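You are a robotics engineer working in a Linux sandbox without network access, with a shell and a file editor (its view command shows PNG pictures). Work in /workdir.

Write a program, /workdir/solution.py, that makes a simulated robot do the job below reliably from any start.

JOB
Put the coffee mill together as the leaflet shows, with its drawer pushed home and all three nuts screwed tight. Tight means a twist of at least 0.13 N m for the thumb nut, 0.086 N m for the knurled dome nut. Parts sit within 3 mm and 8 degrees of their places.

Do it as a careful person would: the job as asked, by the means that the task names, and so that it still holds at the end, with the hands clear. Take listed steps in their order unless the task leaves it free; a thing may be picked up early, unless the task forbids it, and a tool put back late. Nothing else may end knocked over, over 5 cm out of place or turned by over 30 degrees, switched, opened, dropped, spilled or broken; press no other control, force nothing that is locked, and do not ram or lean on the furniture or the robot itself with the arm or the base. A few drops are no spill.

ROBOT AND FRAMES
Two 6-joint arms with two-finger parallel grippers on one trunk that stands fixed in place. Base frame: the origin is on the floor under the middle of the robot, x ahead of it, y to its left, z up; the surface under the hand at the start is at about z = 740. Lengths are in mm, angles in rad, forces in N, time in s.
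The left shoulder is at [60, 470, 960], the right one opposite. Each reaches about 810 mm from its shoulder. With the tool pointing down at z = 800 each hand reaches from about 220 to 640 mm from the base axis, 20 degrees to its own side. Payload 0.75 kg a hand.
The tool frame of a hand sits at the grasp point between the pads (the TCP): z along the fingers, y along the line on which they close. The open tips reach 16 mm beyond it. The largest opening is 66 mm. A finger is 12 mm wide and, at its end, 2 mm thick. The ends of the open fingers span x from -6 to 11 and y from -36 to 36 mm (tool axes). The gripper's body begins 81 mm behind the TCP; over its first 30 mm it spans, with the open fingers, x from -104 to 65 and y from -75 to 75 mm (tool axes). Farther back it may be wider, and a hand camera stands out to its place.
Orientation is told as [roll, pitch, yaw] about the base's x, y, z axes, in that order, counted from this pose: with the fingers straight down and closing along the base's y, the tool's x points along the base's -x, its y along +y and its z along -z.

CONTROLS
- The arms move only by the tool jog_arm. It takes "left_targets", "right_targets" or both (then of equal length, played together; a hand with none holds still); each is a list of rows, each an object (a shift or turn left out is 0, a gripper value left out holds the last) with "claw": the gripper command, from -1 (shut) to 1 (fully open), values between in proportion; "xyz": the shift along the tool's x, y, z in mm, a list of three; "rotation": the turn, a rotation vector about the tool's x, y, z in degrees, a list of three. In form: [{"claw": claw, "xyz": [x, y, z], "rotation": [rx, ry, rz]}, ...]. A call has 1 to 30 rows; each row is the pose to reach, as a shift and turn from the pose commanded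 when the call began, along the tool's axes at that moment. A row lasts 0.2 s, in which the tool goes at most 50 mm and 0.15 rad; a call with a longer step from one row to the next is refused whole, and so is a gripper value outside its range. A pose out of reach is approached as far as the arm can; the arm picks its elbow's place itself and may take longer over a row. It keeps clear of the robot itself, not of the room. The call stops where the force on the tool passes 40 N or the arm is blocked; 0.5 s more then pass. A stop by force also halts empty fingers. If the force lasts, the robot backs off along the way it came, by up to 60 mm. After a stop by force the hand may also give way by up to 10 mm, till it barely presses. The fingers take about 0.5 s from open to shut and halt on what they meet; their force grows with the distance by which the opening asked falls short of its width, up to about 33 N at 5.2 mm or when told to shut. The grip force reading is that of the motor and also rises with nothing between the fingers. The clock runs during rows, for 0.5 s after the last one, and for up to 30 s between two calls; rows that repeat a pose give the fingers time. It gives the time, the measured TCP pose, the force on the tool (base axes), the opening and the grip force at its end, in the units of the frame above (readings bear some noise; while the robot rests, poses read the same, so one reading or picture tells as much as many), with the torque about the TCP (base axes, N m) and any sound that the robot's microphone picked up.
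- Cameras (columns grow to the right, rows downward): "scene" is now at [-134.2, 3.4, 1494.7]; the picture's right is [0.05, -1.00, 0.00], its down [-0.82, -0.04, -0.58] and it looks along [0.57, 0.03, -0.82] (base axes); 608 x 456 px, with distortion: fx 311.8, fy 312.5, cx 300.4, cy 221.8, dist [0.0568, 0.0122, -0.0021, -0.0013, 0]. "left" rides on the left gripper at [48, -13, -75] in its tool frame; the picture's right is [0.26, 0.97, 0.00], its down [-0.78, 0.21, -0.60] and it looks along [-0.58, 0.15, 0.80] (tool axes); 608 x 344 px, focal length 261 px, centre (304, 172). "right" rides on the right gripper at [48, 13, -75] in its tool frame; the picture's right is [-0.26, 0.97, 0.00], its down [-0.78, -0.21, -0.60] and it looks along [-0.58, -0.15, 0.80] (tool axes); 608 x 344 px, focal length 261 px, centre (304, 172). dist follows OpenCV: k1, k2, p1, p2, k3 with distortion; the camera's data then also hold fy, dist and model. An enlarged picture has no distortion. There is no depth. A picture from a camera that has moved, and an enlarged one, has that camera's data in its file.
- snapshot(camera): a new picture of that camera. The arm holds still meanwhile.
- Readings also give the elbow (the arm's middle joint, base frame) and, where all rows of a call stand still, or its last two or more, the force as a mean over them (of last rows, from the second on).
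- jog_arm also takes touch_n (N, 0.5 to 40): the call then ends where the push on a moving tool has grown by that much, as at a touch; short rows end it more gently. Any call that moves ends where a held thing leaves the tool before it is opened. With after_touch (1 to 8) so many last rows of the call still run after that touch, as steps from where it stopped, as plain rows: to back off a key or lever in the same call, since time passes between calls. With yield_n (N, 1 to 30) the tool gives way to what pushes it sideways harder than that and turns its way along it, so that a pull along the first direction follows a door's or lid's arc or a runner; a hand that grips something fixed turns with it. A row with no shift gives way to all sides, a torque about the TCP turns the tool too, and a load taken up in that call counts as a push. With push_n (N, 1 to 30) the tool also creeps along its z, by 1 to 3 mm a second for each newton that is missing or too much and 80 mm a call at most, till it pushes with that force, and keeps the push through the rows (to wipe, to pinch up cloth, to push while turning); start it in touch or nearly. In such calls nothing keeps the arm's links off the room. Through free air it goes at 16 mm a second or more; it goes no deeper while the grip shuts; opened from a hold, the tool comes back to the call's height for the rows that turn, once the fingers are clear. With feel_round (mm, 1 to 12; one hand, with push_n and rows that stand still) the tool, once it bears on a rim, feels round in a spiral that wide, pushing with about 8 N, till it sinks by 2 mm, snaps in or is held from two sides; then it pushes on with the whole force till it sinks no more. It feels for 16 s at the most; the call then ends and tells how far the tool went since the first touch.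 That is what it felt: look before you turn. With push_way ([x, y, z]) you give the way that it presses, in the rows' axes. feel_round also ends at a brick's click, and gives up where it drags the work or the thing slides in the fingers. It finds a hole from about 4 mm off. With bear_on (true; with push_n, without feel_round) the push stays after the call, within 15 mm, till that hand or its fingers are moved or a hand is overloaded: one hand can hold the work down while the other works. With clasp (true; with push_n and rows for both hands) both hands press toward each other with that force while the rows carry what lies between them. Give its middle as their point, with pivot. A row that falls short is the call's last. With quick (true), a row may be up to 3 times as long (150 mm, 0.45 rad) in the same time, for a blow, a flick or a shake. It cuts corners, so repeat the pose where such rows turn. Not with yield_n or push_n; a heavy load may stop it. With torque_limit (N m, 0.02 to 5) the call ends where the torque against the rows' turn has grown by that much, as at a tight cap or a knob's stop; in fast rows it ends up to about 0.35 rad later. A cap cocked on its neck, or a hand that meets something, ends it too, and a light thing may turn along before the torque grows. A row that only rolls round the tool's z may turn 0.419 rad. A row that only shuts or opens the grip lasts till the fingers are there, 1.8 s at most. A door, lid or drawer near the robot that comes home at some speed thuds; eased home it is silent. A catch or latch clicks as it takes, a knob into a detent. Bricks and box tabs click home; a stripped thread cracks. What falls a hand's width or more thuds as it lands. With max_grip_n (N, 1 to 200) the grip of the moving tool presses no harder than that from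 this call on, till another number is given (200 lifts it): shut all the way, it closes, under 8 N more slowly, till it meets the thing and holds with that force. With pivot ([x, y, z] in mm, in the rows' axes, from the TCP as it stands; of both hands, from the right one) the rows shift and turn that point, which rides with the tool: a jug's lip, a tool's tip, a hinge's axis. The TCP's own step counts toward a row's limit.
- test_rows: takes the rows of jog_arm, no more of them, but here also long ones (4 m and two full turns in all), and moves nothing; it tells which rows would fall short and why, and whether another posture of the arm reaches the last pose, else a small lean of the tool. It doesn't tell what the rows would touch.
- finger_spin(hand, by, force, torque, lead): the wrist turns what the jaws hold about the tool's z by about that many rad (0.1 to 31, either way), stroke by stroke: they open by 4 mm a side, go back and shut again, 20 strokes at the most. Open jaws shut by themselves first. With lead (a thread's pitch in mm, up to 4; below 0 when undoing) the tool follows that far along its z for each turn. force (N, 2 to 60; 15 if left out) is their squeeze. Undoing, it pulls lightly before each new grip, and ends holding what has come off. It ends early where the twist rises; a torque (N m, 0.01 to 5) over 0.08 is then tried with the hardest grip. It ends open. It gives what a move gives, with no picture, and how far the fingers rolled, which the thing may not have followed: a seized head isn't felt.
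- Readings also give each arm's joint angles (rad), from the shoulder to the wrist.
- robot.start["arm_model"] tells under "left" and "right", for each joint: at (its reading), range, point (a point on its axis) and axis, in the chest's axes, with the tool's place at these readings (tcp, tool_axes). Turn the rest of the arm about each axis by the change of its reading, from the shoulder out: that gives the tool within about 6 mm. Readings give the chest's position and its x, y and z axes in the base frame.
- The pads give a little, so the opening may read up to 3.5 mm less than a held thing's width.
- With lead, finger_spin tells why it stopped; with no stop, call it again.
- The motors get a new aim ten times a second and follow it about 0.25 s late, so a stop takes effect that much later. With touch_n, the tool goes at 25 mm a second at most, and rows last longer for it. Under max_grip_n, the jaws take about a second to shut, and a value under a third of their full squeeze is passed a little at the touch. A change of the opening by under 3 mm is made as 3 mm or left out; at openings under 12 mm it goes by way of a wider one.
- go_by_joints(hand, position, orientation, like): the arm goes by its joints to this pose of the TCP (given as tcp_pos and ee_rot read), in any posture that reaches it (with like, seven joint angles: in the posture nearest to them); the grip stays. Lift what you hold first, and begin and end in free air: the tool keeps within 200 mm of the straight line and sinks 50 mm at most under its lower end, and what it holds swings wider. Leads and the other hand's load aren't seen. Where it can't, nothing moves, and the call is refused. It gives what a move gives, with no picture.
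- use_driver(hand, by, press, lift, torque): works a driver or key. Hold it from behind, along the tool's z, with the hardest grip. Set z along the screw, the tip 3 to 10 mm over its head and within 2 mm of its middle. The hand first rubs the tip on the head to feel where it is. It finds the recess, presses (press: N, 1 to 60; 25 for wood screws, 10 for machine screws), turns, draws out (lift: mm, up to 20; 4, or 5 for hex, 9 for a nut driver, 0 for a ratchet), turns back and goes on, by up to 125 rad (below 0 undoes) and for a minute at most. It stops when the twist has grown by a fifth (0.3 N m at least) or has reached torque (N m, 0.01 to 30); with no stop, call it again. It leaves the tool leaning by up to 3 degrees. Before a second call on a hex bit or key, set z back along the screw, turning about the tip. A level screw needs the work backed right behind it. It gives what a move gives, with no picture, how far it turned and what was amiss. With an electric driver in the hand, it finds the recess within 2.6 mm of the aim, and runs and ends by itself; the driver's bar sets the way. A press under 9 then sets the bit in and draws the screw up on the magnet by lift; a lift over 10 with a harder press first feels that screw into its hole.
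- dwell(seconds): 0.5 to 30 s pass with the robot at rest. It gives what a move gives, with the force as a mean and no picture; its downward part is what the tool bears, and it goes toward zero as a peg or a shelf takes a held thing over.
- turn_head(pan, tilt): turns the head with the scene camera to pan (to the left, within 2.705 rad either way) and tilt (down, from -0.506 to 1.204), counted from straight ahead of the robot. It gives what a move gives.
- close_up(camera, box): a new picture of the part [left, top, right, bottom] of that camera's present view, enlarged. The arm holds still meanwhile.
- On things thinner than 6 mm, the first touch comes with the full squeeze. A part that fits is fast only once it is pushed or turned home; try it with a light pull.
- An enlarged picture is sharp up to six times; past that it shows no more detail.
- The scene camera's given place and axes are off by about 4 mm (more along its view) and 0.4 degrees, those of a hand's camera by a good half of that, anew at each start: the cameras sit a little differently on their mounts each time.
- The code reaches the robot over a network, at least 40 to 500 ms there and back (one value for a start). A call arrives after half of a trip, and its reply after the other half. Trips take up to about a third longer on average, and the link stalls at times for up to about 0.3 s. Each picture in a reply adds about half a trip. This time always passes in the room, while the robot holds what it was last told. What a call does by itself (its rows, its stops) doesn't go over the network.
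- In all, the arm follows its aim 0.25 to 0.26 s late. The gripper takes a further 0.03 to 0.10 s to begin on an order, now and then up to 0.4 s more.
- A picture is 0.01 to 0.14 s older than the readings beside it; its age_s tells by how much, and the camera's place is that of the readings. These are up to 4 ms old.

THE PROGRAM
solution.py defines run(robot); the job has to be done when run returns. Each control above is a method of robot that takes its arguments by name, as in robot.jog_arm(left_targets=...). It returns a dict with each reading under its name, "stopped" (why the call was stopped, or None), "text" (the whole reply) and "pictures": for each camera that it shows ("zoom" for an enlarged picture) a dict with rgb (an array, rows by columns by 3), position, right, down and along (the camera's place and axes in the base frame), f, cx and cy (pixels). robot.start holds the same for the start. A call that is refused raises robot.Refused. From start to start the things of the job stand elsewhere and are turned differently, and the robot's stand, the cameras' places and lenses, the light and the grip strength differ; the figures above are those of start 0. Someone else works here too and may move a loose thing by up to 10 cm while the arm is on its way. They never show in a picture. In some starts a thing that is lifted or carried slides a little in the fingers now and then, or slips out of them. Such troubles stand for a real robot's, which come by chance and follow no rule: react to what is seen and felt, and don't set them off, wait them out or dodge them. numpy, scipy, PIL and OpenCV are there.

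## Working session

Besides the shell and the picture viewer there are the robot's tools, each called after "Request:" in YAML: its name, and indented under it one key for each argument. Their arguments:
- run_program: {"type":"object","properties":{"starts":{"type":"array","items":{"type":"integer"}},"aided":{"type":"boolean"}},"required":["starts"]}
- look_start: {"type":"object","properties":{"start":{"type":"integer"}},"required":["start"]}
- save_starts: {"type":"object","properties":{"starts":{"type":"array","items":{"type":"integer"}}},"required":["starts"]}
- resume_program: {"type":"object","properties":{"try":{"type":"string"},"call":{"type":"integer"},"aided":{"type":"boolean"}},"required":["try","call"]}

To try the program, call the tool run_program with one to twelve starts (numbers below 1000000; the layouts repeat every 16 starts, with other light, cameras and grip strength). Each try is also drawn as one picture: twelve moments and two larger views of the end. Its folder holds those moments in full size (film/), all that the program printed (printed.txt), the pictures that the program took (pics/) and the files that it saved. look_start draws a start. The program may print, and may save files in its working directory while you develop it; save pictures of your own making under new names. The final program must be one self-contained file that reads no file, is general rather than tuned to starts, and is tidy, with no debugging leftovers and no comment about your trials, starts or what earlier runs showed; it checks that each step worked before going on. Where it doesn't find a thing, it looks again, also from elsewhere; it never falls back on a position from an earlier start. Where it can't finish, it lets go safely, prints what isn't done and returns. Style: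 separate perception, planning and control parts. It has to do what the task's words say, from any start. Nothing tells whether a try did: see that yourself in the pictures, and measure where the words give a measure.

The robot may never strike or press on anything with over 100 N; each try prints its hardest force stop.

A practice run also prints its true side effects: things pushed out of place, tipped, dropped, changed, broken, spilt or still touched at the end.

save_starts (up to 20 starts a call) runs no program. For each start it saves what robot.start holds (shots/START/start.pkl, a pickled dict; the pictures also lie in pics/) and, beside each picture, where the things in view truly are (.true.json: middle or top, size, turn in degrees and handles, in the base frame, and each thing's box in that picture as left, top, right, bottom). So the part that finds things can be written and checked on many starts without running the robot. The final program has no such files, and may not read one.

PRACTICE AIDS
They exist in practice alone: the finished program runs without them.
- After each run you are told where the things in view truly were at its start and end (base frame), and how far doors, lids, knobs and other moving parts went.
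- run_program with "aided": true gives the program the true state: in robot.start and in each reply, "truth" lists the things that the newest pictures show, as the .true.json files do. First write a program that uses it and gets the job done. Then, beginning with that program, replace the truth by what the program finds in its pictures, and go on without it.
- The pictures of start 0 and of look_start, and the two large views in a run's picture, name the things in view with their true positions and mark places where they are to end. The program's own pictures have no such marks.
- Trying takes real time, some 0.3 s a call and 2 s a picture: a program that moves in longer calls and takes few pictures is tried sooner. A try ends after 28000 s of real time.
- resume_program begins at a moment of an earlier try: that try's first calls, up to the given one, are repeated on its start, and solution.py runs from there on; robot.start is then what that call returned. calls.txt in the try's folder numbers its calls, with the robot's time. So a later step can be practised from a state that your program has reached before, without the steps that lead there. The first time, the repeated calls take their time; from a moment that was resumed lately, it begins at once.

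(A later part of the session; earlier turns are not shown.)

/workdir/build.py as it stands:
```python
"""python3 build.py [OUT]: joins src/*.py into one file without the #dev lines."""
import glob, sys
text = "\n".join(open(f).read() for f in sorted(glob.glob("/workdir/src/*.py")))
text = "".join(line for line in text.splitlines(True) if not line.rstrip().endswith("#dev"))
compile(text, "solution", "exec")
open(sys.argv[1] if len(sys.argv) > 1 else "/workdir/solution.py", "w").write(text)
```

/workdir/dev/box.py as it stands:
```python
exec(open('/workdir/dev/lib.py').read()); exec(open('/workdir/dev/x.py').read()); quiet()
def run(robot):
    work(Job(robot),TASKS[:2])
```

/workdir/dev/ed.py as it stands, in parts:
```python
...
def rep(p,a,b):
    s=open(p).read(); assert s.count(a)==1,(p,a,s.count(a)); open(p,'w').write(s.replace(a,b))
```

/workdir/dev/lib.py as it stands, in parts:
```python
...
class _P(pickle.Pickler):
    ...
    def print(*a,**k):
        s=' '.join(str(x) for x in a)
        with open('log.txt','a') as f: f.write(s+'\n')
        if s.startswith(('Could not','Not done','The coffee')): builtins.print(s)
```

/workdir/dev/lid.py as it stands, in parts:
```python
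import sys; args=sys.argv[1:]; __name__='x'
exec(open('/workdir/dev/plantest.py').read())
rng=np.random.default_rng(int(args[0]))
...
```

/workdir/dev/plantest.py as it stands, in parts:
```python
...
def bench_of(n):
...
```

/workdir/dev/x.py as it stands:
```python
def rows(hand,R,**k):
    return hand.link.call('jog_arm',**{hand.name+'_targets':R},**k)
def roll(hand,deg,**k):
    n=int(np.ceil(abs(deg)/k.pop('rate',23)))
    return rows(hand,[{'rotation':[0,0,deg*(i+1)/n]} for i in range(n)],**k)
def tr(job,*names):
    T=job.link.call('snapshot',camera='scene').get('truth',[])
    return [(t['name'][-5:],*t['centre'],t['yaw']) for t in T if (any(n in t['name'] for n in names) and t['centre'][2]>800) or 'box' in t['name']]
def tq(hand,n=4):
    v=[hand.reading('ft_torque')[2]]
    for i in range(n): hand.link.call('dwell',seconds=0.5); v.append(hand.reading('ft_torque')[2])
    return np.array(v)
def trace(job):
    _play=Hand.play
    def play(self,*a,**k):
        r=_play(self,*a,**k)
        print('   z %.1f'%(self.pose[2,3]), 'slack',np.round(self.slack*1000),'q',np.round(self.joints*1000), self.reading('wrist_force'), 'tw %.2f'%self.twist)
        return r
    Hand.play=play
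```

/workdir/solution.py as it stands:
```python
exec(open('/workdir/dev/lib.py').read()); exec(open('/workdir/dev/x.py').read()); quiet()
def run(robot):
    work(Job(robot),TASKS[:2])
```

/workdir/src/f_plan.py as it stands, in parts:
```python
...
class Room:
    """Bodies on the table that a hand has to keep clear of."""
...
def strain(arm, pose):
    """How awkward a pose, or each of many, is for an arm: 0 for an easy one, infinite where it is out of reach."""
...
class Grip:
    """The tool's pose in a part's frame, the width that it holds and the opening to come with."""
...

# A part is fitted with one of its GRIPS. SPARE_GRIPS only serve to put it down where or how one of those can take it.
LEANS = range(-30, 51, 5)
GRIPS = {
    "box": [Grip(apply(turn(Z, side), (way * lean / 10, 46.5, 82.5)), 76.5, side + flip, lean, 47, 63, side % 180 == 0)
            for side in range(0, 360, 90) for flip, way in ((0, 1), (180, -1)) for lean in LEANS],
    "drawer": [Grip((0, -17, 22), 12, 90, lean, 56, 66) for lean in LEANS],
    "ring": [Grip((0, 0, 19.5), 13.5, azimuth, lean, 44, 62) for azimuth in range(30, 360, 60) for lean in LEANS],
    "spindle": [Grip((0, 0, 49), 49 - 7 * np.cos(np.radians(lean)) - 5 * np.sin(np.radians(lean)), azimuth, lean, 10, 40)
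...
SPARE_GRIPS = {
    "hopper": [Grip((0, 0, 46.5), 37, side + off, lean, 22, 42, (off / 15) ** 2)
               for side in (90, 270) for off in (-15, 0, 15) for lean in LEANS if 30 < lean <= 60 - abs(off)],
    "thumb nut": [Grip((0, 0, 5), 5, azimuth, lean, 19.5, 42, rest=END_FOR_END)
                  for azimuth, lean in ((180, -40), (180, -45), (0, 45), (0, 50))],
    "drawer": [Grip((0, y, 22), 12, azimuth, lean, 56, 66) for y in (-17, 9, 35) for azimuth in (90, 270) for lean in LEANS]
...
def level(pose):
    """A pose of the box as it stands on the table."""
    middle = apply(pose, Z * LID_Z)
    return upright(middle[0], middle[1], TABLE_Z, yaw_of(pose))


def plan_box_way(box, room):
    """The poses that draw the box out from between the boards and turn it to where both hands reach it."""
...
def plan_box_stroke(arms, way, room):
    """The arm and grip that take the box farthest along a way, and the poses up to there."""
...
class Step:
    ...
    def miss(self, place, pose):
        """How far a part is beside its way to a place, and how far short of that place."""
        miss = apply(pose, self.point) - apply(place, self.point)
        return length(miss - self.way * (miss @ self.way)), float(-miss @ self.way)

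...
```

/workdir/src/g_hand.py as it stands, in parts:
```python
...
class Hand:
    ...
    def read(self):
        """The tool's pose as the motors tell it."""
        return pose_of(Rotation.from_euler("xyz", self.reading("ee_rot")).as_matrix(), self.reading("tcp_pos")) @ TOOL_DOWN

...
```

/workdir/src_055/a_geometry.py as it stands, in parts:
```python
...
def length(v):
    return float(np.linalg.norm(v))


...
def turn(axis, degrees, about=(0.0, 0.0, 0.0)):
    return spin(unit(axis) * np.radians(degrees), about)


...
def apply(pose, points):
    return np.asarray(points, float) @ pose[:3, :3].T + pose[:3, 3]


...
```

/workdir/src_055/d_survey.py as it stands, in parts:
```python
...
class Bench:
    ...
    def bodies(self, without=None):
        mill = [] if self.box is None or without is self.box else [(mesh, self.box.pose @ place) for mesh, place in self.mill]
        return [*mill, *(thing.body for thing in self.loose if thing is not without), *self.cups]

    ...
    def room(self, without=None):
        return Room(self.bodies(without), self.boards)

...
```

View /tmp/m.png

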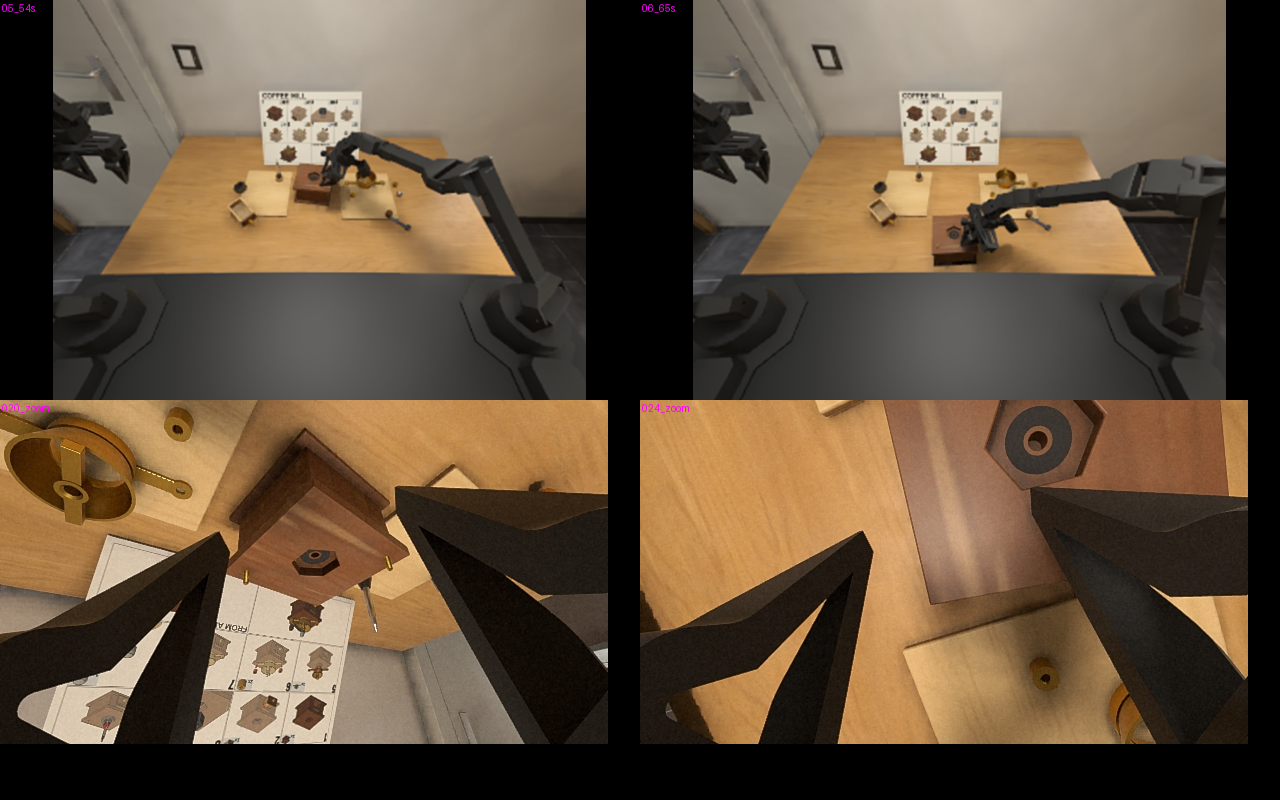

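```bash
cd /workdir; cat dev/plantest.py | head -60; grep -n "def plan_box_way" -A28 src/f_plan.py
```

```text
exec(open('/workdir/dev/lib.py').read())
LOG['on']=False
NAMES={'hopper':'mill hopper','ring':'ring burr','crank':'mill crank','drawer':'mill drawer','spindle':'burr spindle','thumb nut':'thumb nut','dome nut':'knurled dome nut','box':'coffee mill box'}
def bench_of(n):
    st=pickle.load(open('shots/%d/start.pkl'%n,'rb'))
    arms={k:Kinematics(st['arm_model'][k],np.array(st['chest position'])) for k in('left','right')}
    T=json.load(open(glob.glob('/workdir/shots/%d/pics/*scene.true.json'%n)[0])); T=T if isinstance(T,list) else T.get('things',T)
    b=Bench.__new__(Bench); b.box,b.fitted,b.loose,b.boards,b.cups=None,[],[],[],[]
    for t in T:
        for k,v in NAMES.items():
            if t['name']==v:
                th=Thing(KINDS[k],true_pose(t,KINDS[k].mesh))
                if k=='box': b.box=th
                else: b.loose.append(th)
                if k=='spindle': b.cups=[(CUP,th.pose)]
        if 'board' in t['name']:
            m=BOARDS['right' if 'hopper' in t['name'] else 'left']; b.boards.append((m,upright(*t['centre'][:2],TABLE_Z,wrap(t['yaw'],90))))
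    if os.path.exists('pics/bench%d.pkl'%n):
        L,B,C=pickle.load(open('pics/bench%d.pkl'%n,'rb')); b.loose=[Thing(KINDS[k],p) for k,p in L]; b.boards=list(zip(BOARDS.values(),B))
    return arms,b
def chain(arms,b,th,goals):
    name=th.kind.name; out=''
    for bearable in (14,20,30,60):
        room=b.room(th); c=plan_pick(arms,th,GRIPS[name],goals,room)
        if c[0]>bearable:
            rests,onward=plan_rests(arms,th.kind,goals,room)
            c=min(c,plan_pick(arms,th,GRIPS[name]+SPARE_GRIPS.get(name,[]),rests,room,onward),key=lambda o:o[0])
            if c[0]>40: out+='n'; c=min(c,plan_pick(arms,th,[g.narrowed() for g in GRIPS[name]+SPARE_GRIPS.get(name,[])],rests,room,onward),key=lambda o:o[0])
        if c[1] is None: return out+'NONE'
        out+='%s%d %.1f '%(c[1][0],tilt_of(th.pose@c[2].pose@TOOL_DOWN),c[0])
        held=inverse(c[2].pose); cost,_=plan_place(arms[c[1]],held,goals,room,c[2].width)
        if cost<bearable and c[2] in GRIPS[name]: return out
        rests,onward=plan_rests(arms,th.kind,goals,room); cost,k=plan_place(arms[c[1]],held,rests,room,c[2].width+14,onward)
        if cost==np.inf: return out+'NOREST'
        th.pose=rests[k]; out+='-> '
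    return out+'LOOP'
if __name__=='__main__':
  for n in map(int,sys.argv[1:]):
    arms,b=bench_of(n); t0=time.time()
    b.box.pose=plan_box_way(level(b.box.pose),Room(b.bodies(b.box)+b.boards))[-1]; out=['y%.0f'%b.box.pose[1,3]]
    for step in STEPS:
        th=b.nearest(step.name)
        goals=[b.box.pose@(step.short_of(p,46) if step.name=='drawer' else p) for p in plan_places(step,b)]
        out.append(step.name[:3]+' '+chain(arms,b,th,goals))
        b.loose.remove(th); b.fitted.append(Thing(th.kind,plan_places(step,b)[0]))
        if step.thread: out[-1]+=plan_strokes({k:arms[k] for k in step.thread.hands},b.box.pose,np.r_[step.places[0][:2,3],step.thread.seat],step.thread)[0][0].upper()
    print(n,'|'.join(out),'%.0fs'%(time.time()-t0))
215:def plan_box_way(box, room):
216-    """The poses that draw the box out from between the boards and turn it to where both hands reach it."""
217-    start, yaw, best = box[:2, 3], yaw_of(box), (np.inf, None)
218-    angle = wrap(WORK_YAW - yaw)
219-    for aside in (0.0, 15.0, -15.0, 35.0, -35.0, 55.0):
220-        goal = np.array([WORK_X, WORK_Y + aside])
221-        narrow = (45.0 - room.clearance(BOX_SOLID, upright(*goal, TABLE_Z, WORK_YAW), 45.0)) / 6
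222-        for slant in (0.0, 0.1, -0.1, 0.25, -0.25):
223-            out = np.array([WORK_X, start[1] + slant * (start[0] - WORK_X)]) if start[0] > WORK_X + 25 else start
224-            draw = np.linspace(0, 1, 1 + int(length(out - start) / 15), endpoint=False)
225-            swivel = np.linspace(0, 1, 2 + int(max(length(goal - out) / 15, abs(angle) / 8)))
226-            way = ([upright(*(start + (out - start) * s), TABLE_Z, yaw) for s in draw]
227-                   + [upright(*(out + (goal - out) * s), TABLE_Z, yaw + angle * s) for s in swivel])
228-            cost = narrow + abs(aside) / 10 + abs(slant) * 4 + max(20.0 - room.clearance(BOX_SOLID, pose) for pose in way[2:] or way)
229-            best = min(best, (cost, way), key=lambda choice: choice[0])
230-    return best[1]
231-
232-
233-def plan_box_stroke(arms, way, room):
234-    """The arm and grip that take the box farthest along a way, and the poses up to there."""
235-    best = (np.inf, None, None, None)
236-    for name, arm in arms.items():
237-        for grip in GRIPS["box"]:
238-            tools = np.array(way) @ grip.pose
239-            worst = strain(arm, tools[0]) + 0.3 * strain(arm, backed(tools[0], STAND_OFF))
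240-            jumps = np.abs(np.diff(arm.solve(tools)[:, 5])) > 1.0
241-            count = np.argmax(np.r_[False, jumps | (strain(arm, tools[1:]) > max(worst, 6.0)), True])
242-            cost = grip.cost + worst + 0.5 * (len(way) - count) + 3.0 * (count < len(way))
243-            if count > 1 and cost < best[0]:
```

```bash
cd /workdir; cat > dev/boxplan.py <<'E'
import sys
__name__='x'
exec(open('/workdir/dev/plantest.py').read())
base=[(g,g.cost) for g in GRIPS['box']]
info=[(side,lean) for side in range(0,360,90) for flip in (0,180) for lean in LEANS]
for n in range(16):
    row=[]
    for k in (0,1/5,1/2):
        for (g,c),(side,lean) in zip(base,info): g.cost=c+(side%180==0)*abs(lean)*k
        arms,b=bench_of(n); out=[]
        for leeway in np.linspace(12,30,6):
            box=level(b.box.pose); way=plan_box_way(box,Room(b.bodies(b.box)+b.boards)); miss=gap(box,way[-1])
            if length(miss[:2])<leeway and abs(np.degrees(miss[5]))<leeway/2: break
            name,grip,stroke=plan_box_stroke(arms,way,b.room(b.box))
            side,lean=info[GRIPS['box'].index(grip)]
            out.append('%s%s%d(%.1f)'%(name[0],'C' if side%180==0 else 'F',lean,strain(arms[name],stroke[0]@grip.pose))); b.box.pose=stroke[-1]
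        row.append(' '.join(out).ljust(40))
    print(n,'|'.join(row))
E
time python3 dev/boxplan.py
```

```text
0 lF0(0.0)                                |lF0(0.0)                                |lF0(0.0)                                
1 lF35(2.0) rF0(0.0)                      |lF35(2.0) rF0(0.0)                      |lF35(2.0) rF0(0.0)                      
2 lF-5(0.0)                               |lF-5(0.0)                               |lF-5(0.0)                               
3 lF20(0.4)                               |lF20(0.4)                               |lF20(0.4)                               
4 lF30(0.9)                               |lF30(0.9)                               |lF30(0.9)                               
5 lF15(0.2)                               |lF15(0.2)                               |lF15(0.2)                               
6 lF30(0.7)                               |lF30(0.7)                               |lF30(0.7)                               
7 rF-30(1.1)                              |rF-30(1.1)                              |rF-30(1.1)                              
8 lF20(0.2)                               |lF20(0.2)                               |lF20(0.2)                               
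9 rF-25(1.0)                              |rF-25(1.0)                              |rF-25(1.0)                              
10 rF-20(0.2)                              |rF-20(0.2)                              |rF-20(0.2)                              
11 rC-30(3.6)                              |lF40(0.8) rF0(0.0)                      |lF40(0.8) rF0(0.0)                      
12 rF-10(0.3)                              |rF-10(0.3)                              |rF-10(0.3)                              
13 lF10(0.6)                               |lF10(0.6)                               |lF10(0.6)                               
14 rF25(0.4)                               |rF25(0.4)                               |rF25(0.4)                               
15 rF-25(0.2)                              |rF-25(0.2)                              |rF-25(0.2)                              
real	0m41.397s
user	0m41.542s
sys	0m0.040s
```

```bash
cd /workdir; python3 - <<'E'
exec(open('dev/ed.py').read())
rep('src/f_plan.py','''    "box": [Grip(apply(turn(Z, side), (way * lean / 10, 46.5, 82.5)), 76.5, side + flip, lean, 47, 63, side % 180 == 0)
            for side in range(0, 360, 90) for flip, way in ((0, 1), (180, -1)) for lean in LEANS],''','''    "box": [Grip(apply(turn(Z, side), (way * lean / 10, 46.5, 82.5)), 76.5, side + flip, lean, 47, 63, corner * (1 + abs(lean) / 3))
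            for side, corner in ((0, 1), (90, 0), (180, 1), (270, 0)) for flip, way in ((0, 1), (180, -1)) for lean in LEANS],''')
rep('src/f_plan.py','''# A part is fitted with one of its GRIPS. SPARE_GRIPS only serve to put it down where or how one of those can take it.
''','''# A part is fitted with one of its GRIPS. SPARE_GRIPS only serve to put it down where or how one of those can take it.
# The box is held by its lid with one finger in the six-sided pocket, which holds better on a flat side than in a corner.
''')
E
cp dev/box.py solution.py
```

```text
(no output)
```

Request:
run_program:
  starts: [43,75,123,187,235,7,23,39]
  aided: true

```text
start 43: the program ran to its end; ended at 106 s after 49 calls; force stops 0; side effects: none; picture: runs/060_start43/film.png
truly, at the start (base frame, mm): coffee mill box middle [566.0, 5.0, 791.0], turned 82.0 degrees; mill drawer middle [432.0, 261.0, 769.0], turned -48.0 degrees; ring burr middle [567.0, 301.0, 760.0], turned -86.0 degrees; burr spindle middle [626.0, 151.0, 804.0], turned -91.0 degrees; mill hopper middle [605.0, -205.0, 776.0], turned -90.0 degrees; mill crank middle [408.0, -300.0, 765.0], turned 55.0 degrees; thumb nut middle [534.0, -148.0, 758.0], turned 108.0 degrees; thumb nut middle [600.0, -331.0, 748.0], turned 16.0 degrees; knurled dome nut middle [546.0, -337.0, 750.0], turned 88.0 degrees; burr board middle [557.0, 198.0, 752.0], turned -91.0 degrees
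truly, at the end (base frame, mm): coffee mill box middle [300.0, -76.0, 791.0], turned 179.0 degrees; mill drawer middle [432.0, 261.0, 769.0], turned -48.0 degrees; ring burr middle [567.0, 301.0, 760.0], turned -86.0 degrees; burr spindle middle [626.0, 151.0, 804.0], turned -91.0 degrees; mill hopper middle [605.0, -205.0, 776.0], turned -90.0 degrees; mill crank middle [408.0, -300.0, 765.0], turned 55.0 degrees; thumb nut middle [534.0, -148.0, 758.0], turned 108.0 degrees; thumb nut middle [600.0, -331.0, 748.0], turned 16.0 degrees; knurled dome nut middle [546.0, -337.0, 750.0], turned 88.0 degrees; hopper board middle [545.0, -205.0, 745.0], turned -90.0 degrees; burr board middle [557.0, 198.0, 752.0], turned -91.0 degrees

start 75: the program ran to its end; ended at 90 s after 46 calls; force stops 0; side effects: none; picture: runs/060_start75/film.png
truly, at the start (base frame, mm): coffee mill box middle [566.0, 5.0, 791.0], turned 82.0 degrees; mill drawer middle [432.0, 261.0, 769.0], turned -48.0 degrees; ring burr middle [567.0, 301.0, 760.0], turned -86.0 degrees; burr spindle middle [626.0, 151.0, 804.0], turned -91.0 degrees; mill hopper middle [605.0, -205.0, 776.0], turned -90.0 degrees; mill crank middle [408.0, -300.0, 765.0], turned 55.0 degrees; thumb nut middle [534.0, -148.0, 758.0], turned 108.0 degrees; thumb nut middle [600.0, -331.0, 748.0], turned 16.0 degrees; knurled dome nut middle [546.0, -337.0, 750.0], turned 88.0 degrees; burr board middle [557.0, 198.0, 752.0], turned -91.0 degrees; hopper board middle [545.0, -205.0, 745.0], turned -90.0 degrees
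truly, at the end (base frame, mm): coffee mill box middle [304.0, -77.0, 791.0], turned 178.0 degrees; mill drawer middle [432.0, 261.0, 769.0], turned -48.0 degrees; ring burr middle [567.0, 301.0, 760.0], turned -86.0 degrees; burr spindle middle [626.0, 151.0, 804.0], turned -91.0 degrees; mill hopper middle [605.0, -205.0, 776.0], turned -90.0 degrees; mill crank middle [408.0, -300.0, 765.0], turned 55.0 degrees; thumb nut middle [534.0, -148.0, 758.0], turned 108.0 degrees; thumb nut middle [600.0, -331.0, 748.0], turned 16.0 degrees; knurled dome nut middle [546.0, -337.0, 750.0], turned 88.0 degrees; hopper board middle [545.0, -205.0, 745.0], turned -90.0 degrees; burr board middle [557.0, 198.0, 752.0], turned -91.0 degrees

start 123: the program ran to its end; ended at 91 s after 44 calls; force stops 0; side effects: none; picture: runs/060_start123/film.png
truly, at the start (base frame, mm): coffee mill box middle [566.0, 5.0, 791.0], turned 82.0 degrees; mill drawer middle [432.0, 261.0, 769.0], turned -48.0 degrees; ring burr middle [567.0, 301.0, 760.0], turned -86.0 degrees; burr spindle middle [626.0, 151.0, 804.0], turned -91.0 degrees; mill hopper middle [605.0, -205.0, 776.0], turned -90.0 degrees; mill crank middle [408.0, -300.0, 765.0], turned 55.0 degrees; thumb nut middle [534.0, -148.0, 758.0], turned 108.0 degrees; thumb nut middle [600.0, -331.0, 748.0], turned 16.0 degrees; knurled dome nut middle [546.0, -337.0, 750.0], turned 88.0 degrees; burr board middle [557.0, 198.0, 752.0], turned -91.0 degrees
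truly, at the end (base frame, mm): coffee mill box middle [300.0, -77.0, 791.0], turned 179.0 degrees; mill drawer middle [432.0, 261.0, 769.0], turned -48.0 degrees; ring burr middle [567.0, 301.0, 760.0], turned -86.0 degrees; burr spindle middle [626.0, 151.0, 804.0], turned -91.0 degrees; mill hopper middle [605.0, -205.0, 776.0], turned -90.0 degrees; mill crank middle [408.0, -300.0, 765.0], turned 55.0 degrees; thumb nut middle [534.0, -148.0, 758.0], turned 108.0 degrees; thumb nut middle [600.0, -331.0, 748.0], turned 16.0 degrees; knurled dome nut middle [546.0, -337.0, 750.0], turned 88.0 degrees; hopper board middle [545.0, -205.0, 745.0], turned -90.0 degrees; burr board middle [557.0, 198.0, 752.0], turned -91.0 degrees

start 187: the program ran to its end; ended at 111 s after 48 calls; force stops 0; side effects: none; picture: runs/060_start187/film.png
truly, at the start (base frame, mm): coffee mill box middle [566.0, 5.0, 791.0], turned 82.0 degrees; mill drawer middle [432.0, 261.0, 769.0], turned -48.0 degrees; ring burr middle [567.0, 301.0, 760.0], turned -86.0 degrees; burr spindle middle [626.0, 151.0, 804.0], turned -91.0 degrees; mill hopper middle [605.0, -205.0, 776.0], turned -90.0 degrees; mill crank middle [408.0, -300.0, 765.0], turned 55.0 degrees; thumb nut middle [534.0, -148.0, 758.0], turned 108.0 degrees; thumb nut middle [600.0, -331.0, 748.0], turned 16.0 degrees; knurled dome nut middle [546.0, -337.0, 750.0], turned 88.0 degrees; burr board middle [557.0, 198.0, 752.0], turned -91.0 degrees; hopper board middle [545.0, -205.0, 745.0], turned -90.0 degrees
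truly, at the end (base frame, mm): coffee mill box middle [301.0, -77.0, 791.0], turned 177.0 degrees; mill drawer middle [432.0, 261.0, 769.0], turned -48.0 degrees; ring burr middle [567.0, 301.0, 760.0], turned -86.0 degrees; burr spindle middle [626.0, 151.0, 804.0], turned -91.0 degrees; mill hopper middle [605.0, -205.0, 776.0], turned -90.0 degrees; mill crank middle [408.0, -300.0, 765.0], turned 55.0 degrees; thumb nut middle [534.0, -148.0, 758.0], turned 108.0 degrees; thumb nut middle [600.0, -331.0, 748.0], turned 16.0 degrees; knurled dome nut middle [546.0, -337.0, 750.0], turned 88.0 degrees; hopper board middle [545.0, -205.0, 745.0], turned -90.0 degrees; burr board middle [557.0, 198.0, 752.0], turned -91.0 degrees

start 235: the program ran to its end; ended at 93 s after 46 calls; force stops 0; side effects: none; picture: runs/060_start235/film.png
truly, at the start (base frame, mm): coffee mill box middle [566.0, 6.0, 791.0], turned 82.0 degrees; mill drawer middle [432.0, 261.0, 769.0], turned -48.0 degrees; ring burr middle [567.0, 301.0, 760.0], turned -86.0 degrees; burr spindle middle [626.0, 151.0, 804.0], turned -91.0 degrees; mill hopper middle [605.0, -205.0, 776.0], turned -90.0 degrees; mill crank middle [408.0, -299.0, 765.0], turned 55.0 degrees; thumb nut middle [534.0, -148.0, 758.0], turned 108.0 degrees; thumb nut middle [600.0, -331.0, 748.0], turned 17.0 degrees; knurled dome nut middle [546.0, -337.0, 750.0], turned 88.0 degrees; hopper board middle [545.0, -205.0, 745.0], turned -90.0 degrees; burr board middle [557.0, 198.0, 752.0], turned -91.0 degrees
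truly, at the end (base frame, mm): coffee mill box middle [297.0, -76.0, 791.0], turned 179.0 degrees; mill drawer middle [432.0, 261.0, 769.0], turned -48.0 degrees; ring burr middle [567.0, 301.0, 760.0], turned -86.0 degrees; burr spindle middle [626.0, 151.0, 804.0], turned -91.0 degrees; mill hopper middle [605.0, -205.0, 776.0], turned -90.0 degrees; mill crank middle [408.0, -299.0, 765.0], turned 55.0 degrees; thumb nut middle [534.0, -148.0, 758.0], turned 108.0 degrees; thumb nut middle [600.0, -331.0, 748.0], turned 17.0 degrees; knurled dome nut middle [546.0, -337.0, 750.0], turned 88.0 degrees; hopper board middle [545.0, -205.0, 745.0], turned -90.0 degrees; burr board middle [557.0, 198.0, 752.0], turned -91.0 degrees

start 7: the program ran to its end; ended at 74 s after 31 calls; force stops 0; side effects: none; picture: runs/060_start7/film.png
truly, at the start (base frame, mm): coffee mill box middle [496.0, 7.0, 791.0], turned 20.0 degrees; mill drawer middle [445.0, 291.0, 769.0], turned -58.0 degrees; ring burr middle [616.0, 273.0, 762.0], turned -27.0 degrees; burr spindle middle [626.0, 179.0, 804.0], turned -88.0 degrees; mill hopper middle [630.0, -248.0, 776.0], turned -92.0 degrees; mill crank middle [480.0, -226.0, 768.0], turned 20.0 degrees; thumb nut middle [536.0, -116.0, 758.0], turned 176.0 degrees; thumb nut middle [471.0, -120.0, 758.0], turned -70.0 degrees; knurled dome nut middle [459.0, -308.0, 760.0], turned 31.0 degrees; hopper board middle [545.0, -205.0, 745.0], turned -90.0 degrees; burr board middle [555.0, 221.0, 752.0], turned -88.0 degrees
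truly, at the end (base frame, mm): coffee mill box middle [296.0, -67.0, 791.0], turned 174.0 degrees; mill drawer middle [445.0, 291.0, 769.0], turned -58.0 degrees; ring burr middle [616.0, 273.0, 762.0], turned -27.0 degrees; burr spindle middle [626.0, 179.0, 804.0], turned -88.0 degrees; mill hopper middle [630.0, -248.0, 776.0], turned -92.0 degrees; mill crank middle [480.0, -226.0, 768.0], turned 20.0 degrees; thumb nut middle [536.0, -116.0, 758.0], turned 176.0 degrees; thumb nut middle [471.0, -120.0, 758.0], turned -70.0 degrees; hopper board middle [545.0, -205.0, 745.0], turned -90.0 degrees; burr board middle [555.0, 221.0, 752.0], turned -88.0 degrees

start 23: the program ran to its end; ended at 70 s after 31 calls; force stops 0; side effects: none; picture: runs/060_start23/film.png
truly, at the start (base frame, mm): coffee mill box middle [496.0, 7.0, 791.0], turned 20.0 degrees; mill drawer middle [445.0, 291.0, 769.0], turned -58.0 degrees; ring burr middle [616.0, 273.0, 762.0], turned -27.0 degrees; burr spindle middle [626.0, 179.0, 804.0], turned -88.0 degrees; mill hopper middle [630.0, -248.0, 776.0], turned -92.0 degrees; mill crank middle [480.0, -226.0, 768.0], turned 20.0 degrees; thumb nut middle [536.0, -116.0, 758.0], turned 176.0 degrees; thumb nut middle [471.0, -120.0, 758.0], turned -70.0 degrees; knurled dome nut middle [459.0, -308.0, 760.0], turned 31.0 degrees; burr board middle [555.0, 221.0, 752.0], turned -88.0 degrees; hopper board middle [545.0, -205.0, 745.0], turned -90.0 degrees
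truly, at the end (base frame, mm): coffee mill box middle [296.0, -71.0, 791.0], turned 178.0 degrees; mill drawer middle [445.0, 291.0, 769.0], turned -58.0 degrees; ring burr middle [616.0, 273.0, 762.0], turned -27.0 degrees; burr spindle middle [626.0, 179.0, 804.0], turned -88.0 degrees; mill hopper middle [630.0, -248.0, 776.0], turned -92.0 degrees; mill crank middle [480.0, -226.0, 768.0], turned 20.0 degrees; thumb nut middle [536.0, -116.0, 758.0], turned 176.0 degrees; thumb nut middle [471.0, -120.0, 758.0], turned -70.0 degrees; hopper board middle [545.0, -205.0, 745.0], turned -90.0 degrees; burr board middle [555.0, 221.0, 752.0], turned -88.0 degrees

start 39: the program ran to its end; ended at 75 s after 33 calls; force stops 0; side effects: none; picture: runs/060_start39/film.png
truly, at the start (base frame, mm): coffee mill box middle [496.0, 7.0, 791.0], turned 20.0 degrees; mill drawer middle [445.0, 291.0, 769.0], turned -58.0 degrees; ring burr middle [616.0, 273.0, 762.0], turned -27.0 degrees; burr spindle middle [626.0, 179.0, 804.0], turned -88.0 degrees; mill hopper middle [630.0, -248.0, 776.0], turned -92.0 degrees; mill crank middle [480.0, -226.0, 768.0], turned 20.0 degrees; thumb nut middle [536.0, -116.0, 758.0], turned 176.0 degrees; thumb nut middle [471.0, -120.0, 758.0], turned -70.0 degrees; knurled dome nut middle [459.0, -308.0, 760.0], turned 31.0 degrees; hopper board middle [545.0, -205.0, 745.0], turned -90.0 degrees; burr board middle [555.0, 221.0, 752.0], turned -88.0 degrees
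truly, at the end (base frame, mm): coffee mill box middle [294.0, -70.0, 791.0], turned 177.0 degrees; mill drawer middle [445.0, 291.0, 769.0], turned -58.0 degrees; ring burr middle [616.0, 273.0, 762.0], turned -27.0 degrees; burr spindle middle [626.0, 179.0, 804.0], turned -88.0 degrees; mill hopper middle [630.0, -248.0, 776.0], turned -92.0 degrees; mill crank middle [480.0, -226.0, 768.0], turned 20.0 degrees; thumb nut middle [536.0, -116.0, 758.0], turned 176.0 degrees; thumb nut middle [471.0, -120.0, 758.0], turned -70.0 degrees; hopper board middle [545.0, -205.0, 745.0], turned -90.0 degrees; burr board middle [555.0, 221.0, 752.0], turned -88.0 degrees
```

```bash
cd /workdir; for d in runs/060_start*; do echo == $d; grep -h "box gripped\|drawn\|stopped\|STOP\|Could not" $d/log.txt $d/printed.txt | cut -c1-200; done
```

```text
== runs/060_start123
  box gripped 1.44 30 47.0 [ 0.42 -0.49  0.73  0.01 -0.01 -0.08]
  drawn [ 5.27  5.34  1.    0.37 -0.04  1.17] [  8.3 -11.5  -8.9] 47.0
  drawn [-8.9  -0.99 -1.62  0.35 -0.16 -2.23] [-2.9 17.6  0.1] 47.5
  box gripped 0.0 0 47.0 [-0.41 -0.26 -0.94 -0.15 -0.09  0.33]
  drawn [-1.94  2.55 -0.07  0.24  0.16 -1.22] [-9.4 -9.6  4.5] 47.2
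== runs/060_start187
  box gripped 1.44 30 47.2 [ 1.02 -0.65  0.55 -0.31  0.15  0.05]
  drawn [ 5.95  4.37  0.09 -0.01 -0.23  0.94] [  8.5 -12.3  -9.5] 47.2
  drawn [-6.58  0.12 -1.53  0.21 -0.12 -2.31] [-4.  18.7  0. ] 47.5
  box gripped 0.0 0 47.2 [ 0.52  0.28  0.53 -0.29 -0.06 -0.18]
  drawn [-2.    1.55 -0.15  0.48  0.19 -1.2 ] [-6.6 -6.2  1.4] 47.5
== runs/060_start23
  box gripped 1.44 30 47.0 [ 1.3   0.27 -0.08 -0.08  0.1   0.07]
  drawn [-0.78  1.24  0.58 -0.03 -0.09 -0.53] [-8.3 -7.5  0.8] 47.3
  drawn [ 0.48  4.38  2.37  0.82 -0.16 -0.71] [11.3 20.8 -5.3] 47.3
== runs/060_start235
  box gripped 2.5600000000000005 40 47.2 [ 0.11 -0.06 -0.35  0.39  0.36  0.02]
  drawn [ 6.22  4.44  0.04  0.02 -0.24  0.93] [  7.7 -12.1  -8.5] 47.2
  drawn [-10.14  -4.45  -0.96   0.19  -0.09  -2.17] [-5.3 17.5  4. ] 47.5
  box gripped 0.0 0 47.2 [-0.11  0.22  0.07 -0.08 -0.06 -0.  ]
  drawn [-4.23  3.14 -0.06  0.25  0.45 -0.96] [-10.3  -9.3   2.4] 47.2
== runs/060_start39
  box gripped 1.0 25 47.4 [ 0.47 -0.13 -1.93  0.1  -0.44  0.2 ]
  drawn [ 0.65 -6.07  0.77 -0.76  0.27 -1.24] [-6.3 -8.4 -0.8] 47.4
  drawn [-4.67  5.58  1.74  0.79  0.14  0.25] [11.  19.2 -5.7] 47.7
== runs/060_start43
  box gripped 2.5600000000000005 40 47.2 [ 0.9  -0.56 -1.02  0.29  0.37  0.33]
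  drawn [ 6.47  4.63  0.01 -0.05 -0.08  0.73] [  7.2 -12.1  -9.5] 47.2
  drawn [-9.19 -4.23 -1.    0.36 -0.38 -2.43] [-2.9 17.   2.9] 47.5
  box gripped 0.0 0 47.2 [-0.01 -0.06 -1.27 -0.13  0.03 -0.13]
  drawn [-2.95  3.59  0.15  0.47  0.18 -0.93] [-9.8 -8.8  0.9] 47.2
== runs/060_start7
  box gripped 1.44 30 47.2 [ 0.26  1.04 -1.83 -0.07  0.18 -0.25]
  drawn [ 0.17  1.25  0.05 -0.13 -0.12 -0.7 ] [-7.8 -7.9 -1.4] 47.2
  drawn [-2.05  6.07  2.45  1.15  0.2  -0.78] [ 6.5 16.  -5.2] 48.4
== runs/060_start75
  box gripped 2.5600000000000005 40 47.2 [ 0.3  -0.4  -0.45  0.26  0.04  0.38]
  drawn [ 6.23  6.34 -0.37  0.09  0.09  0.57] [  6.6 -11.6  -9.9] 47.2
  drawn [-7.74 -0.51 -2.    0.3  -0.1  -1.92] [-3.8 18.7  2.6] 47.3
  box gripped 0.0 0 47.1 [ 0.79  0.01 -0.51 -0.16  0.02 -0.2 ]
  drawn [ 1.09  0.27 -0.28  0.23  0.17 -1.71] [-6.6 -5.2  3.5] 47.2
```

```bash
cd /workdir; cp -r src src_061; python3 build.py; cp solution.py solution_061.py; wc solution.py; awk 'length>140' solution.py | wc -l; grep -n "#" solution.py | grep -v "# ====" ; python3 -m pyflakes solution.py 2>&1 | head; grep -n "truth\|open(\|pickle\|imwrite" solution.py
```

```text
  2399  14489 120298 solution.py
0
11:# Geometry. Lengths are in mm; a pose is a 4 x 4 matrix.
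212:# Perception: the shapes of the parts, each standing on z = 0 as it does in the mill.
325:# Perception: fitting the shapes to the edges in pictures.
567:# Perception: the cameras.
620:# Perception: finding the parts on the table.
951:# Planning: what the arms reach.
1005:# Planning: room for the hand, grips and ways.
1108:# A part is fitted with one of its GRIPS. SPARE_GRIPS only serve to put it down where or how one of those can take it.
1109:# The box is held by its lid with one finger in the six-sided pocket, which holds better on a flat side than in a corner.
1436:# Control: the hands.
1711:# Control: both hands at the bench.
2139:# Control: the steps of the job.
2354:# The job.
python3.13: No module named pyflakes
```

```bash
cd /workdir; python3 - <<'E'
import ast,re,collections
src=open('solution.py').read(); tree=ast.parse(src)
names=collections.Counter(re.findall(r'[A-Za-z_][A-Za-z_0-9]*',src))
for node in ast.walk(tree):
    if isinstance(node,(ast.FunctionDef,ast.ClassDef)) and names[node.name]<2: print('unused',node.name,node.lineno)
for node in tree.body:
    if isinstance(node,ast.Assign):
        for t in ast.walk(node):
            if isinstance(t,ast.Name) and isinstance(t.ctx,ast.Store) and names[t.id]<2: print('unused',t.id,node.lineno)
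    if isinstance(node,(ast.Import,ast.ImportFrom)):
        for a in node.names:
            if names[(a.asname or a.name).split('.')[0]]<2: print('unused import',a.name)
for f in ast.walk(tree):
    if isinstance(f,ast.FunctionDef):
        st={n.id for n in ast.walk(f) if isinstance(n,ast.Name) and isinstance(n.ctx,ast.Store)}
        ld={n.id for n in ast.walk(f) if isinstance(n,ast.Name) and isinstance(n.ctx,ast.Load)}
        u=[x for x in st-ld if x!='_']+[a.arg for a in f.args.args if a.arg not in ld and a.arg!='self']
        if u: print('local',f.name,f.lineno,u)
E
sed -n 1,12p solution.py; sed -n 1434,1712p solution.py
```

```text
unused run 2391
unused __len__ 418
from copy import copy
from functools import cached_property, lru_cache
from itertools import product

import cv2
import numpy as np
from scipy.spatial import ConvexHull, cKDTree
from scipy.spatial.transform import Rotation

# =============================================================================
# Geometry. Lengths are in mm; a pose is a 4 x 4 matrix.
# =============================================================================

# =============================================================================
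# Control: the hands.
# =============================================================================


class Trouble(Exception):
    """A step did not go as it should."""


class Link:
    """The robot's calls, with the newest readings kept."""

    def __init__(self, robot):
        self.robot, self.readings = robot, robot.start

    def call(self, name, **arguments):
        try:
            reply = getattr(self.robot, name)(**arguments)
        except self.robot.Refused as refusal:
            raise Trouble(f"{name} was refused: {refusal}") from refusal
        if "left_tcp_pos" in reply:
            self.readings = reply
        return reply


SAG = np.array([0.0, -17.0, -9.0, 0.0, 1.0, 0.0]) / 1000
BIG = np.array([True, True, True, False, False, False])
MOST_SLACK = np.array([20.0, 60.0, 40.0, 6.0, 6.0, 6.0]) / 1000
OFFSET_SPREAD = np.array([25.0, 20.0, 25.0, 60.0, 50.0, 50.0]) / 1000
OFFSET_DRIFT = np.array([2.0, 2.5, 3.0, 6.0, 6.0, 6.0]) / 1000
ROW_TURN = 0.12
BEARING_N = 12.0


def claw_for(opening):
    return float(np.clip(2 * opening / FULL_OPENING - 1, -1.0, 1.0))


class Hand:
    """One arm with its gripper and camera. Its poses are true ones, as far as they are known."""

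    def __init__(self, link, name):
        self.link, self.name = link, name
        start = link.robot.start
        self.arm = Kinematics(start["arm_model"][name], np.array(start["chest position"]))
        self.camera = Camera(link, name, start["pictures"][name])
        self.mount = inverse(self.read) @ View(start["pictures"][name]).pose
        self.slack, self.offsets, self.travel = np.zeros(6), np.zeros(6), 0.0
        self.load, self.hold = None, None
        at_tool = self.arm.jacobian(self.joints)[:3] / 6.0
        self.doubt = np.linalg.inv(np.diag(OFFSET_SPREAD ** -2) + at_tool.T @ at_tool)

    def reading(self, key):
        return np.array(self.link.readings[f"{self.name}_{key}"])

    @property
    def read(self):
        """The tool's pose as the motors tell it."""
        return pose_of(Rotation.from_euler("xyz", self.reading("ee_rot")).as_matrix(), self.reading("tcp_pos")) @ TOOL_DOWN

    @property
    def pose(self):
        return self.arm.forward(self.joints + self.offsets)

    @property
    def joints(self):
        return self.arm.solve(self.read)

    @property
    def opening(self):
        return float(self.reading("gripper_width"))

    @property
    def twist(self):
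        """The torque against a roll about the tool's z, with the wrist's friction in it."""
        return float(-self.reading("ft_torque") @ self.pose[:3, 2])

    def joints_for(self, pose):
        return self.arm.solve(pose) - self.offsets

    def friction(self, joints):
        """How far the command has to lead each of the three big joints before it moves."""
        reach = length((self.arm.frames(joints)[1] - self.arm.shoulder)[:2])
        return np.array([3.5, np.clip(0.06 * reach - 16.0, 8.0, 18.0), 5.5, 0.0, 0.0, 0.0]) / 1000

    def play(self, path, opening=None, rows_each=1, lead=None, **options):
        """Goes through joint angles, a row each. The big joints get a lead; the wrist's misses count half, as they scatter."""
        start = before = self.joints
        origin = inverse(self.arm.forward(start + SAG + self.slack))
        slack, poses = self.slack * BIG if lead is None else lead, [HERE]
        for joints in path:
            way = np.clip((joints - before) / 0.002, -1.0, 1.0)
            slack = slack + way * np.maximum(self.friction(joints) - np.sign(way) * slack, 0.0)
            last, pose, before = poses[-1], origin @ self.arm.forward(joints + SAG + slack), joints
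            step = gap(last, pose)
            count = max(rows_each, 1 + int(max(length(step[:3]) / 48.0, length(step[3:]) / (0.4 if options.get("quick") else 0.145))))
            poses += [between(last, pose, (k + 1) / count) for k in range(count)]
        claw = {} if opening is None else {"claw": claw_for(opening)}
        rows = [{"xyz": pose[:3, 3].tolist(), "rotation": np.degrees(rotvec_of(pose)).tolist(), **claw} for pose in poses[1:31]]
        reply = self.link.call("jog_arm", **{f"{self.name}_targets": rows}, **options)
        slid = np.clip(np.abs(self.joints - start) / 0.08, 0.0, 1.0)
        slack = slack + (before - self.joints) * np.where(BIG, 1.0 - slid, 0.5)
        self.slack = np.zeros(6) if reply["stopped"] else np.clip(slack, -MOST_SLACK, MOST_SLACK)
        self.travel += 0.05 + length((self.joints - start)[:5]) + 0.1 * abs((self.joints - start)[5])
        if self.load and self.opening < max(self.hold.width - 6.0, self.hold.width / 3):
            name, self.load = self.load.kind.name, None
            raise Trouble(f"the {name} has slipped out of the fingers")
        return reply

    def follow(self, course, step, **options):
        """Goes along joint angles that are given as a function from 0 to 1, at step mm a row."""
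        shares = np.linspace(0.0, 1.0, 21)
        poses = [self.arm.forward(course(share)) for share in shares]
        steps = np.array([gap(a, b) for a, b in zip(poses, poses[1:])])
        rates = np.maximum(np.linalg.norm(steps[:, :3], axis=1) / step, np.linalg.norm(steps[:, 3:], axis=1) / ROW_TURN)
        marks = np.r_[0.0, np.cumsum(rates + 1e-6)]
        count = int(np.ceil(marks[-1]))
        path = [course(share) for share in np.interp(np.arange(1, count + 1) / count * marks[-1], marks, shares)]
        for part in np.array_split(path, 1 + count // 27):
            reply = self.play(part, **options)
            if reply["stopped"]:
                break
        return reply

    def line(self, goal, step=15.0, **options):
        """Goes to a pose in a straight line."""
        start = self.pose
        return self.follow(lambda share: self.joints_for(between(start, goal, share)), step, **options)

    def travel_to(self, goal, room, opening=None):
        """Goes to a pose over whatever is in the way."""
        loads = [(self.load.kind.mesh, self.slid(drop)) for drop in (0.0, self.load.kind.slide)] if self.load else []
        solid = hand_solid(max(self.opening, opening or 0.0), *loads)
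        course = plan_way(self.arm, room, solid, self.joints + self.offsets, self.arm.solve(goal))
        return self.follow(lambda share: course(share) - self.offsets, 25.0 if self.load else 35.0, opening=opening)

    def carry_to(self, pose, room):
        """Brings what the hand holds to a pose. It may slide on the way, so it is carried high and looked at before it comes down."""
        self.travel_to(self.tool_for(raised(pose, self.load.kind.slide)), room)
        self.locate_load(self.look(apply(self.carried, self.load.kind.mesh.corners), 22.0))
        self.line(self.tool_for(pose), 10.0)

    def slid(self, drop, swing=0.0):
        """The pose in the hand that its load has after sliding down and swinging round between the pads."""
        return shift(unit(-self.pose[2, :3] * [1, 0, 1]) * drop) @ turn(Y, swing, PIVOT) @ self.load.pose

    @property
    def carried(self):
        """The pose of what the hand holds."""
        return self.pose @ self.load.pose

    def tool_for(self, pose):
        """The tool's pose that brings what it holds to a pose."""
        return pose @ inverse(self.load.pose)

    def miss(self, goal, point):
        return gap(self.pose @ shift(point), goal @ shift(point))

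    def nudge(self, goal, point=ORIGIN, way=Z, **options):
        """One small move of a point that rides with the tool. It is most exact across a way, and spares the big joints."""
        joints = self.joints
        weights = np.eye(6) / 0.009
        weights[:3, :3] = np.eye(3) / 0.5 - np.outer(way, way) * (1 / 0.5 - 1 / 1.0)
        effect = self.arm.jacobian(joints + self.offsets)
        effect[:3] -= cross_matrix(goal[:3, :3] @ point) @ effect[3:]
        effect, miss, choices = weights @ effect, weights @ self.miss(goal, point), []
        for free in product((False, True), repeat=3):
            used, step = np.r_[free, True, True, True], np.zeros(6)
            step[used] = np.linalg.lstsq(effect[:, used], miss, rcond=None)[0]
            turned_round = (step * self.slack < 0) * np.minimum(np.abs(self.slack) / 0.01, 1.0) * BIG
            choices.append((length(effect @ step - miss) ** 2 + 0.2 * sum(free) + 1.5 * turned_round.sum(), step))
        return self.play([joints + min(choices, key=lambda choice: choice[0])[1]], rows_each=3, **options)

    def settle(self, goal, within=1.0, point=ORIGIN, way=Z, tries=5):
        """Brings a point that rides with the tool to its place, and the tool nearly to its axes.
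        A hand that bears on something on its way down eases off instead."""
        for _ in range(tries):
            miss = self.miss(goal, point)
            along = miss[:3] @ way
            if miss[2] < 0.0 and self.reading("wrist_force")[2] > BEARING_N:
                self.line(raised(self.pose, 2.5))
                break
            if max(length(miss[:3] - way * along), abs(along) * 0.6, length(miss[3:]) * 70.0) < within:
                break
            self.nudge(goal, point, way)

    def roll(self, goal, point, **options):
        """Turns the upright tool to a goal's heading with the wrist alone, and keeps a point of it over the goal's.
        The big joints creep meanwhile, so they are given a slight lead towards the goal."""
        first, last = self.joints + self.offsets, self.arm.solve(goal)
        lead = np.clip(2.0 * (last - first), -0.6 * self.friction(first), 0.6 * self.friction(first))
        joints, path = first.copy(), []
        for share in np.linspace(0.0, 1.0, 2 + int(abs(last[5] - first[5]) / (0.38 if options.get("quick") else 0.13)))[1:]:
            joints[5] = first[5] + (last[5] - first[5]) * share
            for _ in range(2):
                here, effect = self.arm.forward(joints), self.arm.jacobian(joints)[:, 3:5]
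                effect = effect[:3] - cross_matrix(here[:3, :3] @ point) @ effect[3:]
                joints[3:5] += np.linalg.solve(effect[:2], (apply(goal, point) - apply(here, point))[:2])
            path.append(joints - self.offsets)
        return self.play(path, lead=lead, **options)

    def grip(self, opening):
        """Opens or shuts the fingers to so many mm, and tells the opening that they come to. Halted fingers are told again."""
        for _ in range(2):
            if not self.link.call("jog_arm", **{f"{self.name}_targets": [{"claw": claw_for(opening)}]})["stopped"]:
                break
            self.slack = np.zeros(6)
        return self.opening

    def release(self, opening):
        """Opens the fingers to so many mm, draws them back, and opens them fully."""
        self.load = None
        self.grip(opening)
        self.line(backed(self.pose, 55.0))
        self.grip(FULL_OPENING)

    def look(self, points=None, margin=0.0):
        view = self.camera.close_up(self.pose @ self.mount, points, margin)
        view.screens = [(finger_screen(self.opening), self.pose)]
        return view

    def locate(self, view, shape, expected, own_doubt, reach, screens=(), least=0.35, wider=0.0):
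        """Fits a resting thing in a view of this hand, and learns from it how far the joints' readings are off.
        A thing that is in plain sight and yet fits poorly within reach is also looked for within a wider reach."""
        def fit_within(limit):
            return fit_near([view], shape, expected, spread, limit, screens, rolls, (0.95, 1.0, 1.05) if limit > 12 else (1.0,))

        self.doubt = self.doubt + np.diag(OFFSET_DRIFT ** 2) * min(self.travel, 1.0)
        self.travel, before = 0.0, self.pose
        effect = -self.arm.jacobian(self.joints + self.offsets)
        effect[:3] -= cross_matrix(expected[:3, 3] - before[:3, 3]) @ effect[3:]
        spread = effect @ self.doubt @ effect.T + own_doubt
        roll = np.degrees(np.sqrt(np.trace(spread[3:, 3:]) / 3))
        rolls = np.arange(-2, 3) * 3.0 if roll > 2 else (-2.0, 0.0, 2.0) if roll > 0.8 else (0.0,)
        fit = fit_within(reach)
        if wider > reach and fit.score < 0.45 and fit.count >= 80:
            other = fit_within(wider)
            fit = other if other.score > fit.score + 0.12 else fit
        if fit.score >= least:
            gain = self.doubt @ effect.T @ np.linalg.inv(spread)
            self.offsets = self.offsets + gain @ gap(expected, fit.pose)
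            self.doubt = self.doubt - gain @ (spread - fit.covariance) @ gain.T
            change = self.pose @ inverse(before)
            fit.pose, view.pose = change @ fit.pose, change @ view.pose
            view.screens = [(mesh, change @ pose) for mesh, pose in view.screens]
        return fit

    def locate_load(self, view, screens=()):
        """Fits what the hand holds in a view of its own. It may have slid down or swung round between the pads."""
        tool, load = self.pose, self.load
        play = doubt([1.5, 0.3, 1.5], [0.6, 3.0, 0.6], -load.pose[:3, 3])
        play[3:, 3:] += np.outer(load.pose[:3, 2], load.pose[:3, 2]) * np.radians(load.kind.twist) ** 2
        axes = np.kron(np.eye(2), tool[:3, :3])
        play = axes @ play @ axes.T
        fit = fit_near([view], load.kind.shape, self.carried, play, 4.0, screens, (0.0,))
        guesses = [tool @ self.slid(drop, swing)
                   for drop in np.arange(0.0, load.kind.slide + 1, 4.0) for swing in range(-18, 19, 6) if drop or swing]
        enough = max(20, fit.count // (2 if fit.score >= load.kind.least else 4))
        slid = fit_best(view, load.kind.shape, guesses, play, 2.5, screens, enough)
        if slid.score > fit.score + 0.06 and slid.count >= enough:
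            fit = slid
        if fit.score >= load.kind.least:
            load.pose = inverse(tool) @ fit.pose
        return fit

    def find_mount(self):
        """Finds from the open fingers how the camera sits on the hand."""
        fingers = finger_lines(self.opening)
        view = self.camera.close_up(self.mount, [[4, -33, 16], [4, 33, 16], [0, -36, -14], [0, 36, -14]], 8.0)
        fit = fit_near([view], [(fingers, HERE)], HERE, doubt(3.0, 0.2, view.eye), 13.0, (), (0.0,), np.arange(0.85, 1.16, 0.03))
        if fit.score < 0.55:
            raise Trouble(f"the {self.name} camera does not show the fingers clearly")
        self.mount = inverse(fit.pose) @ self.mount


# =============================================================================
# Control: both hands at the bench.
# =============================================================================
```

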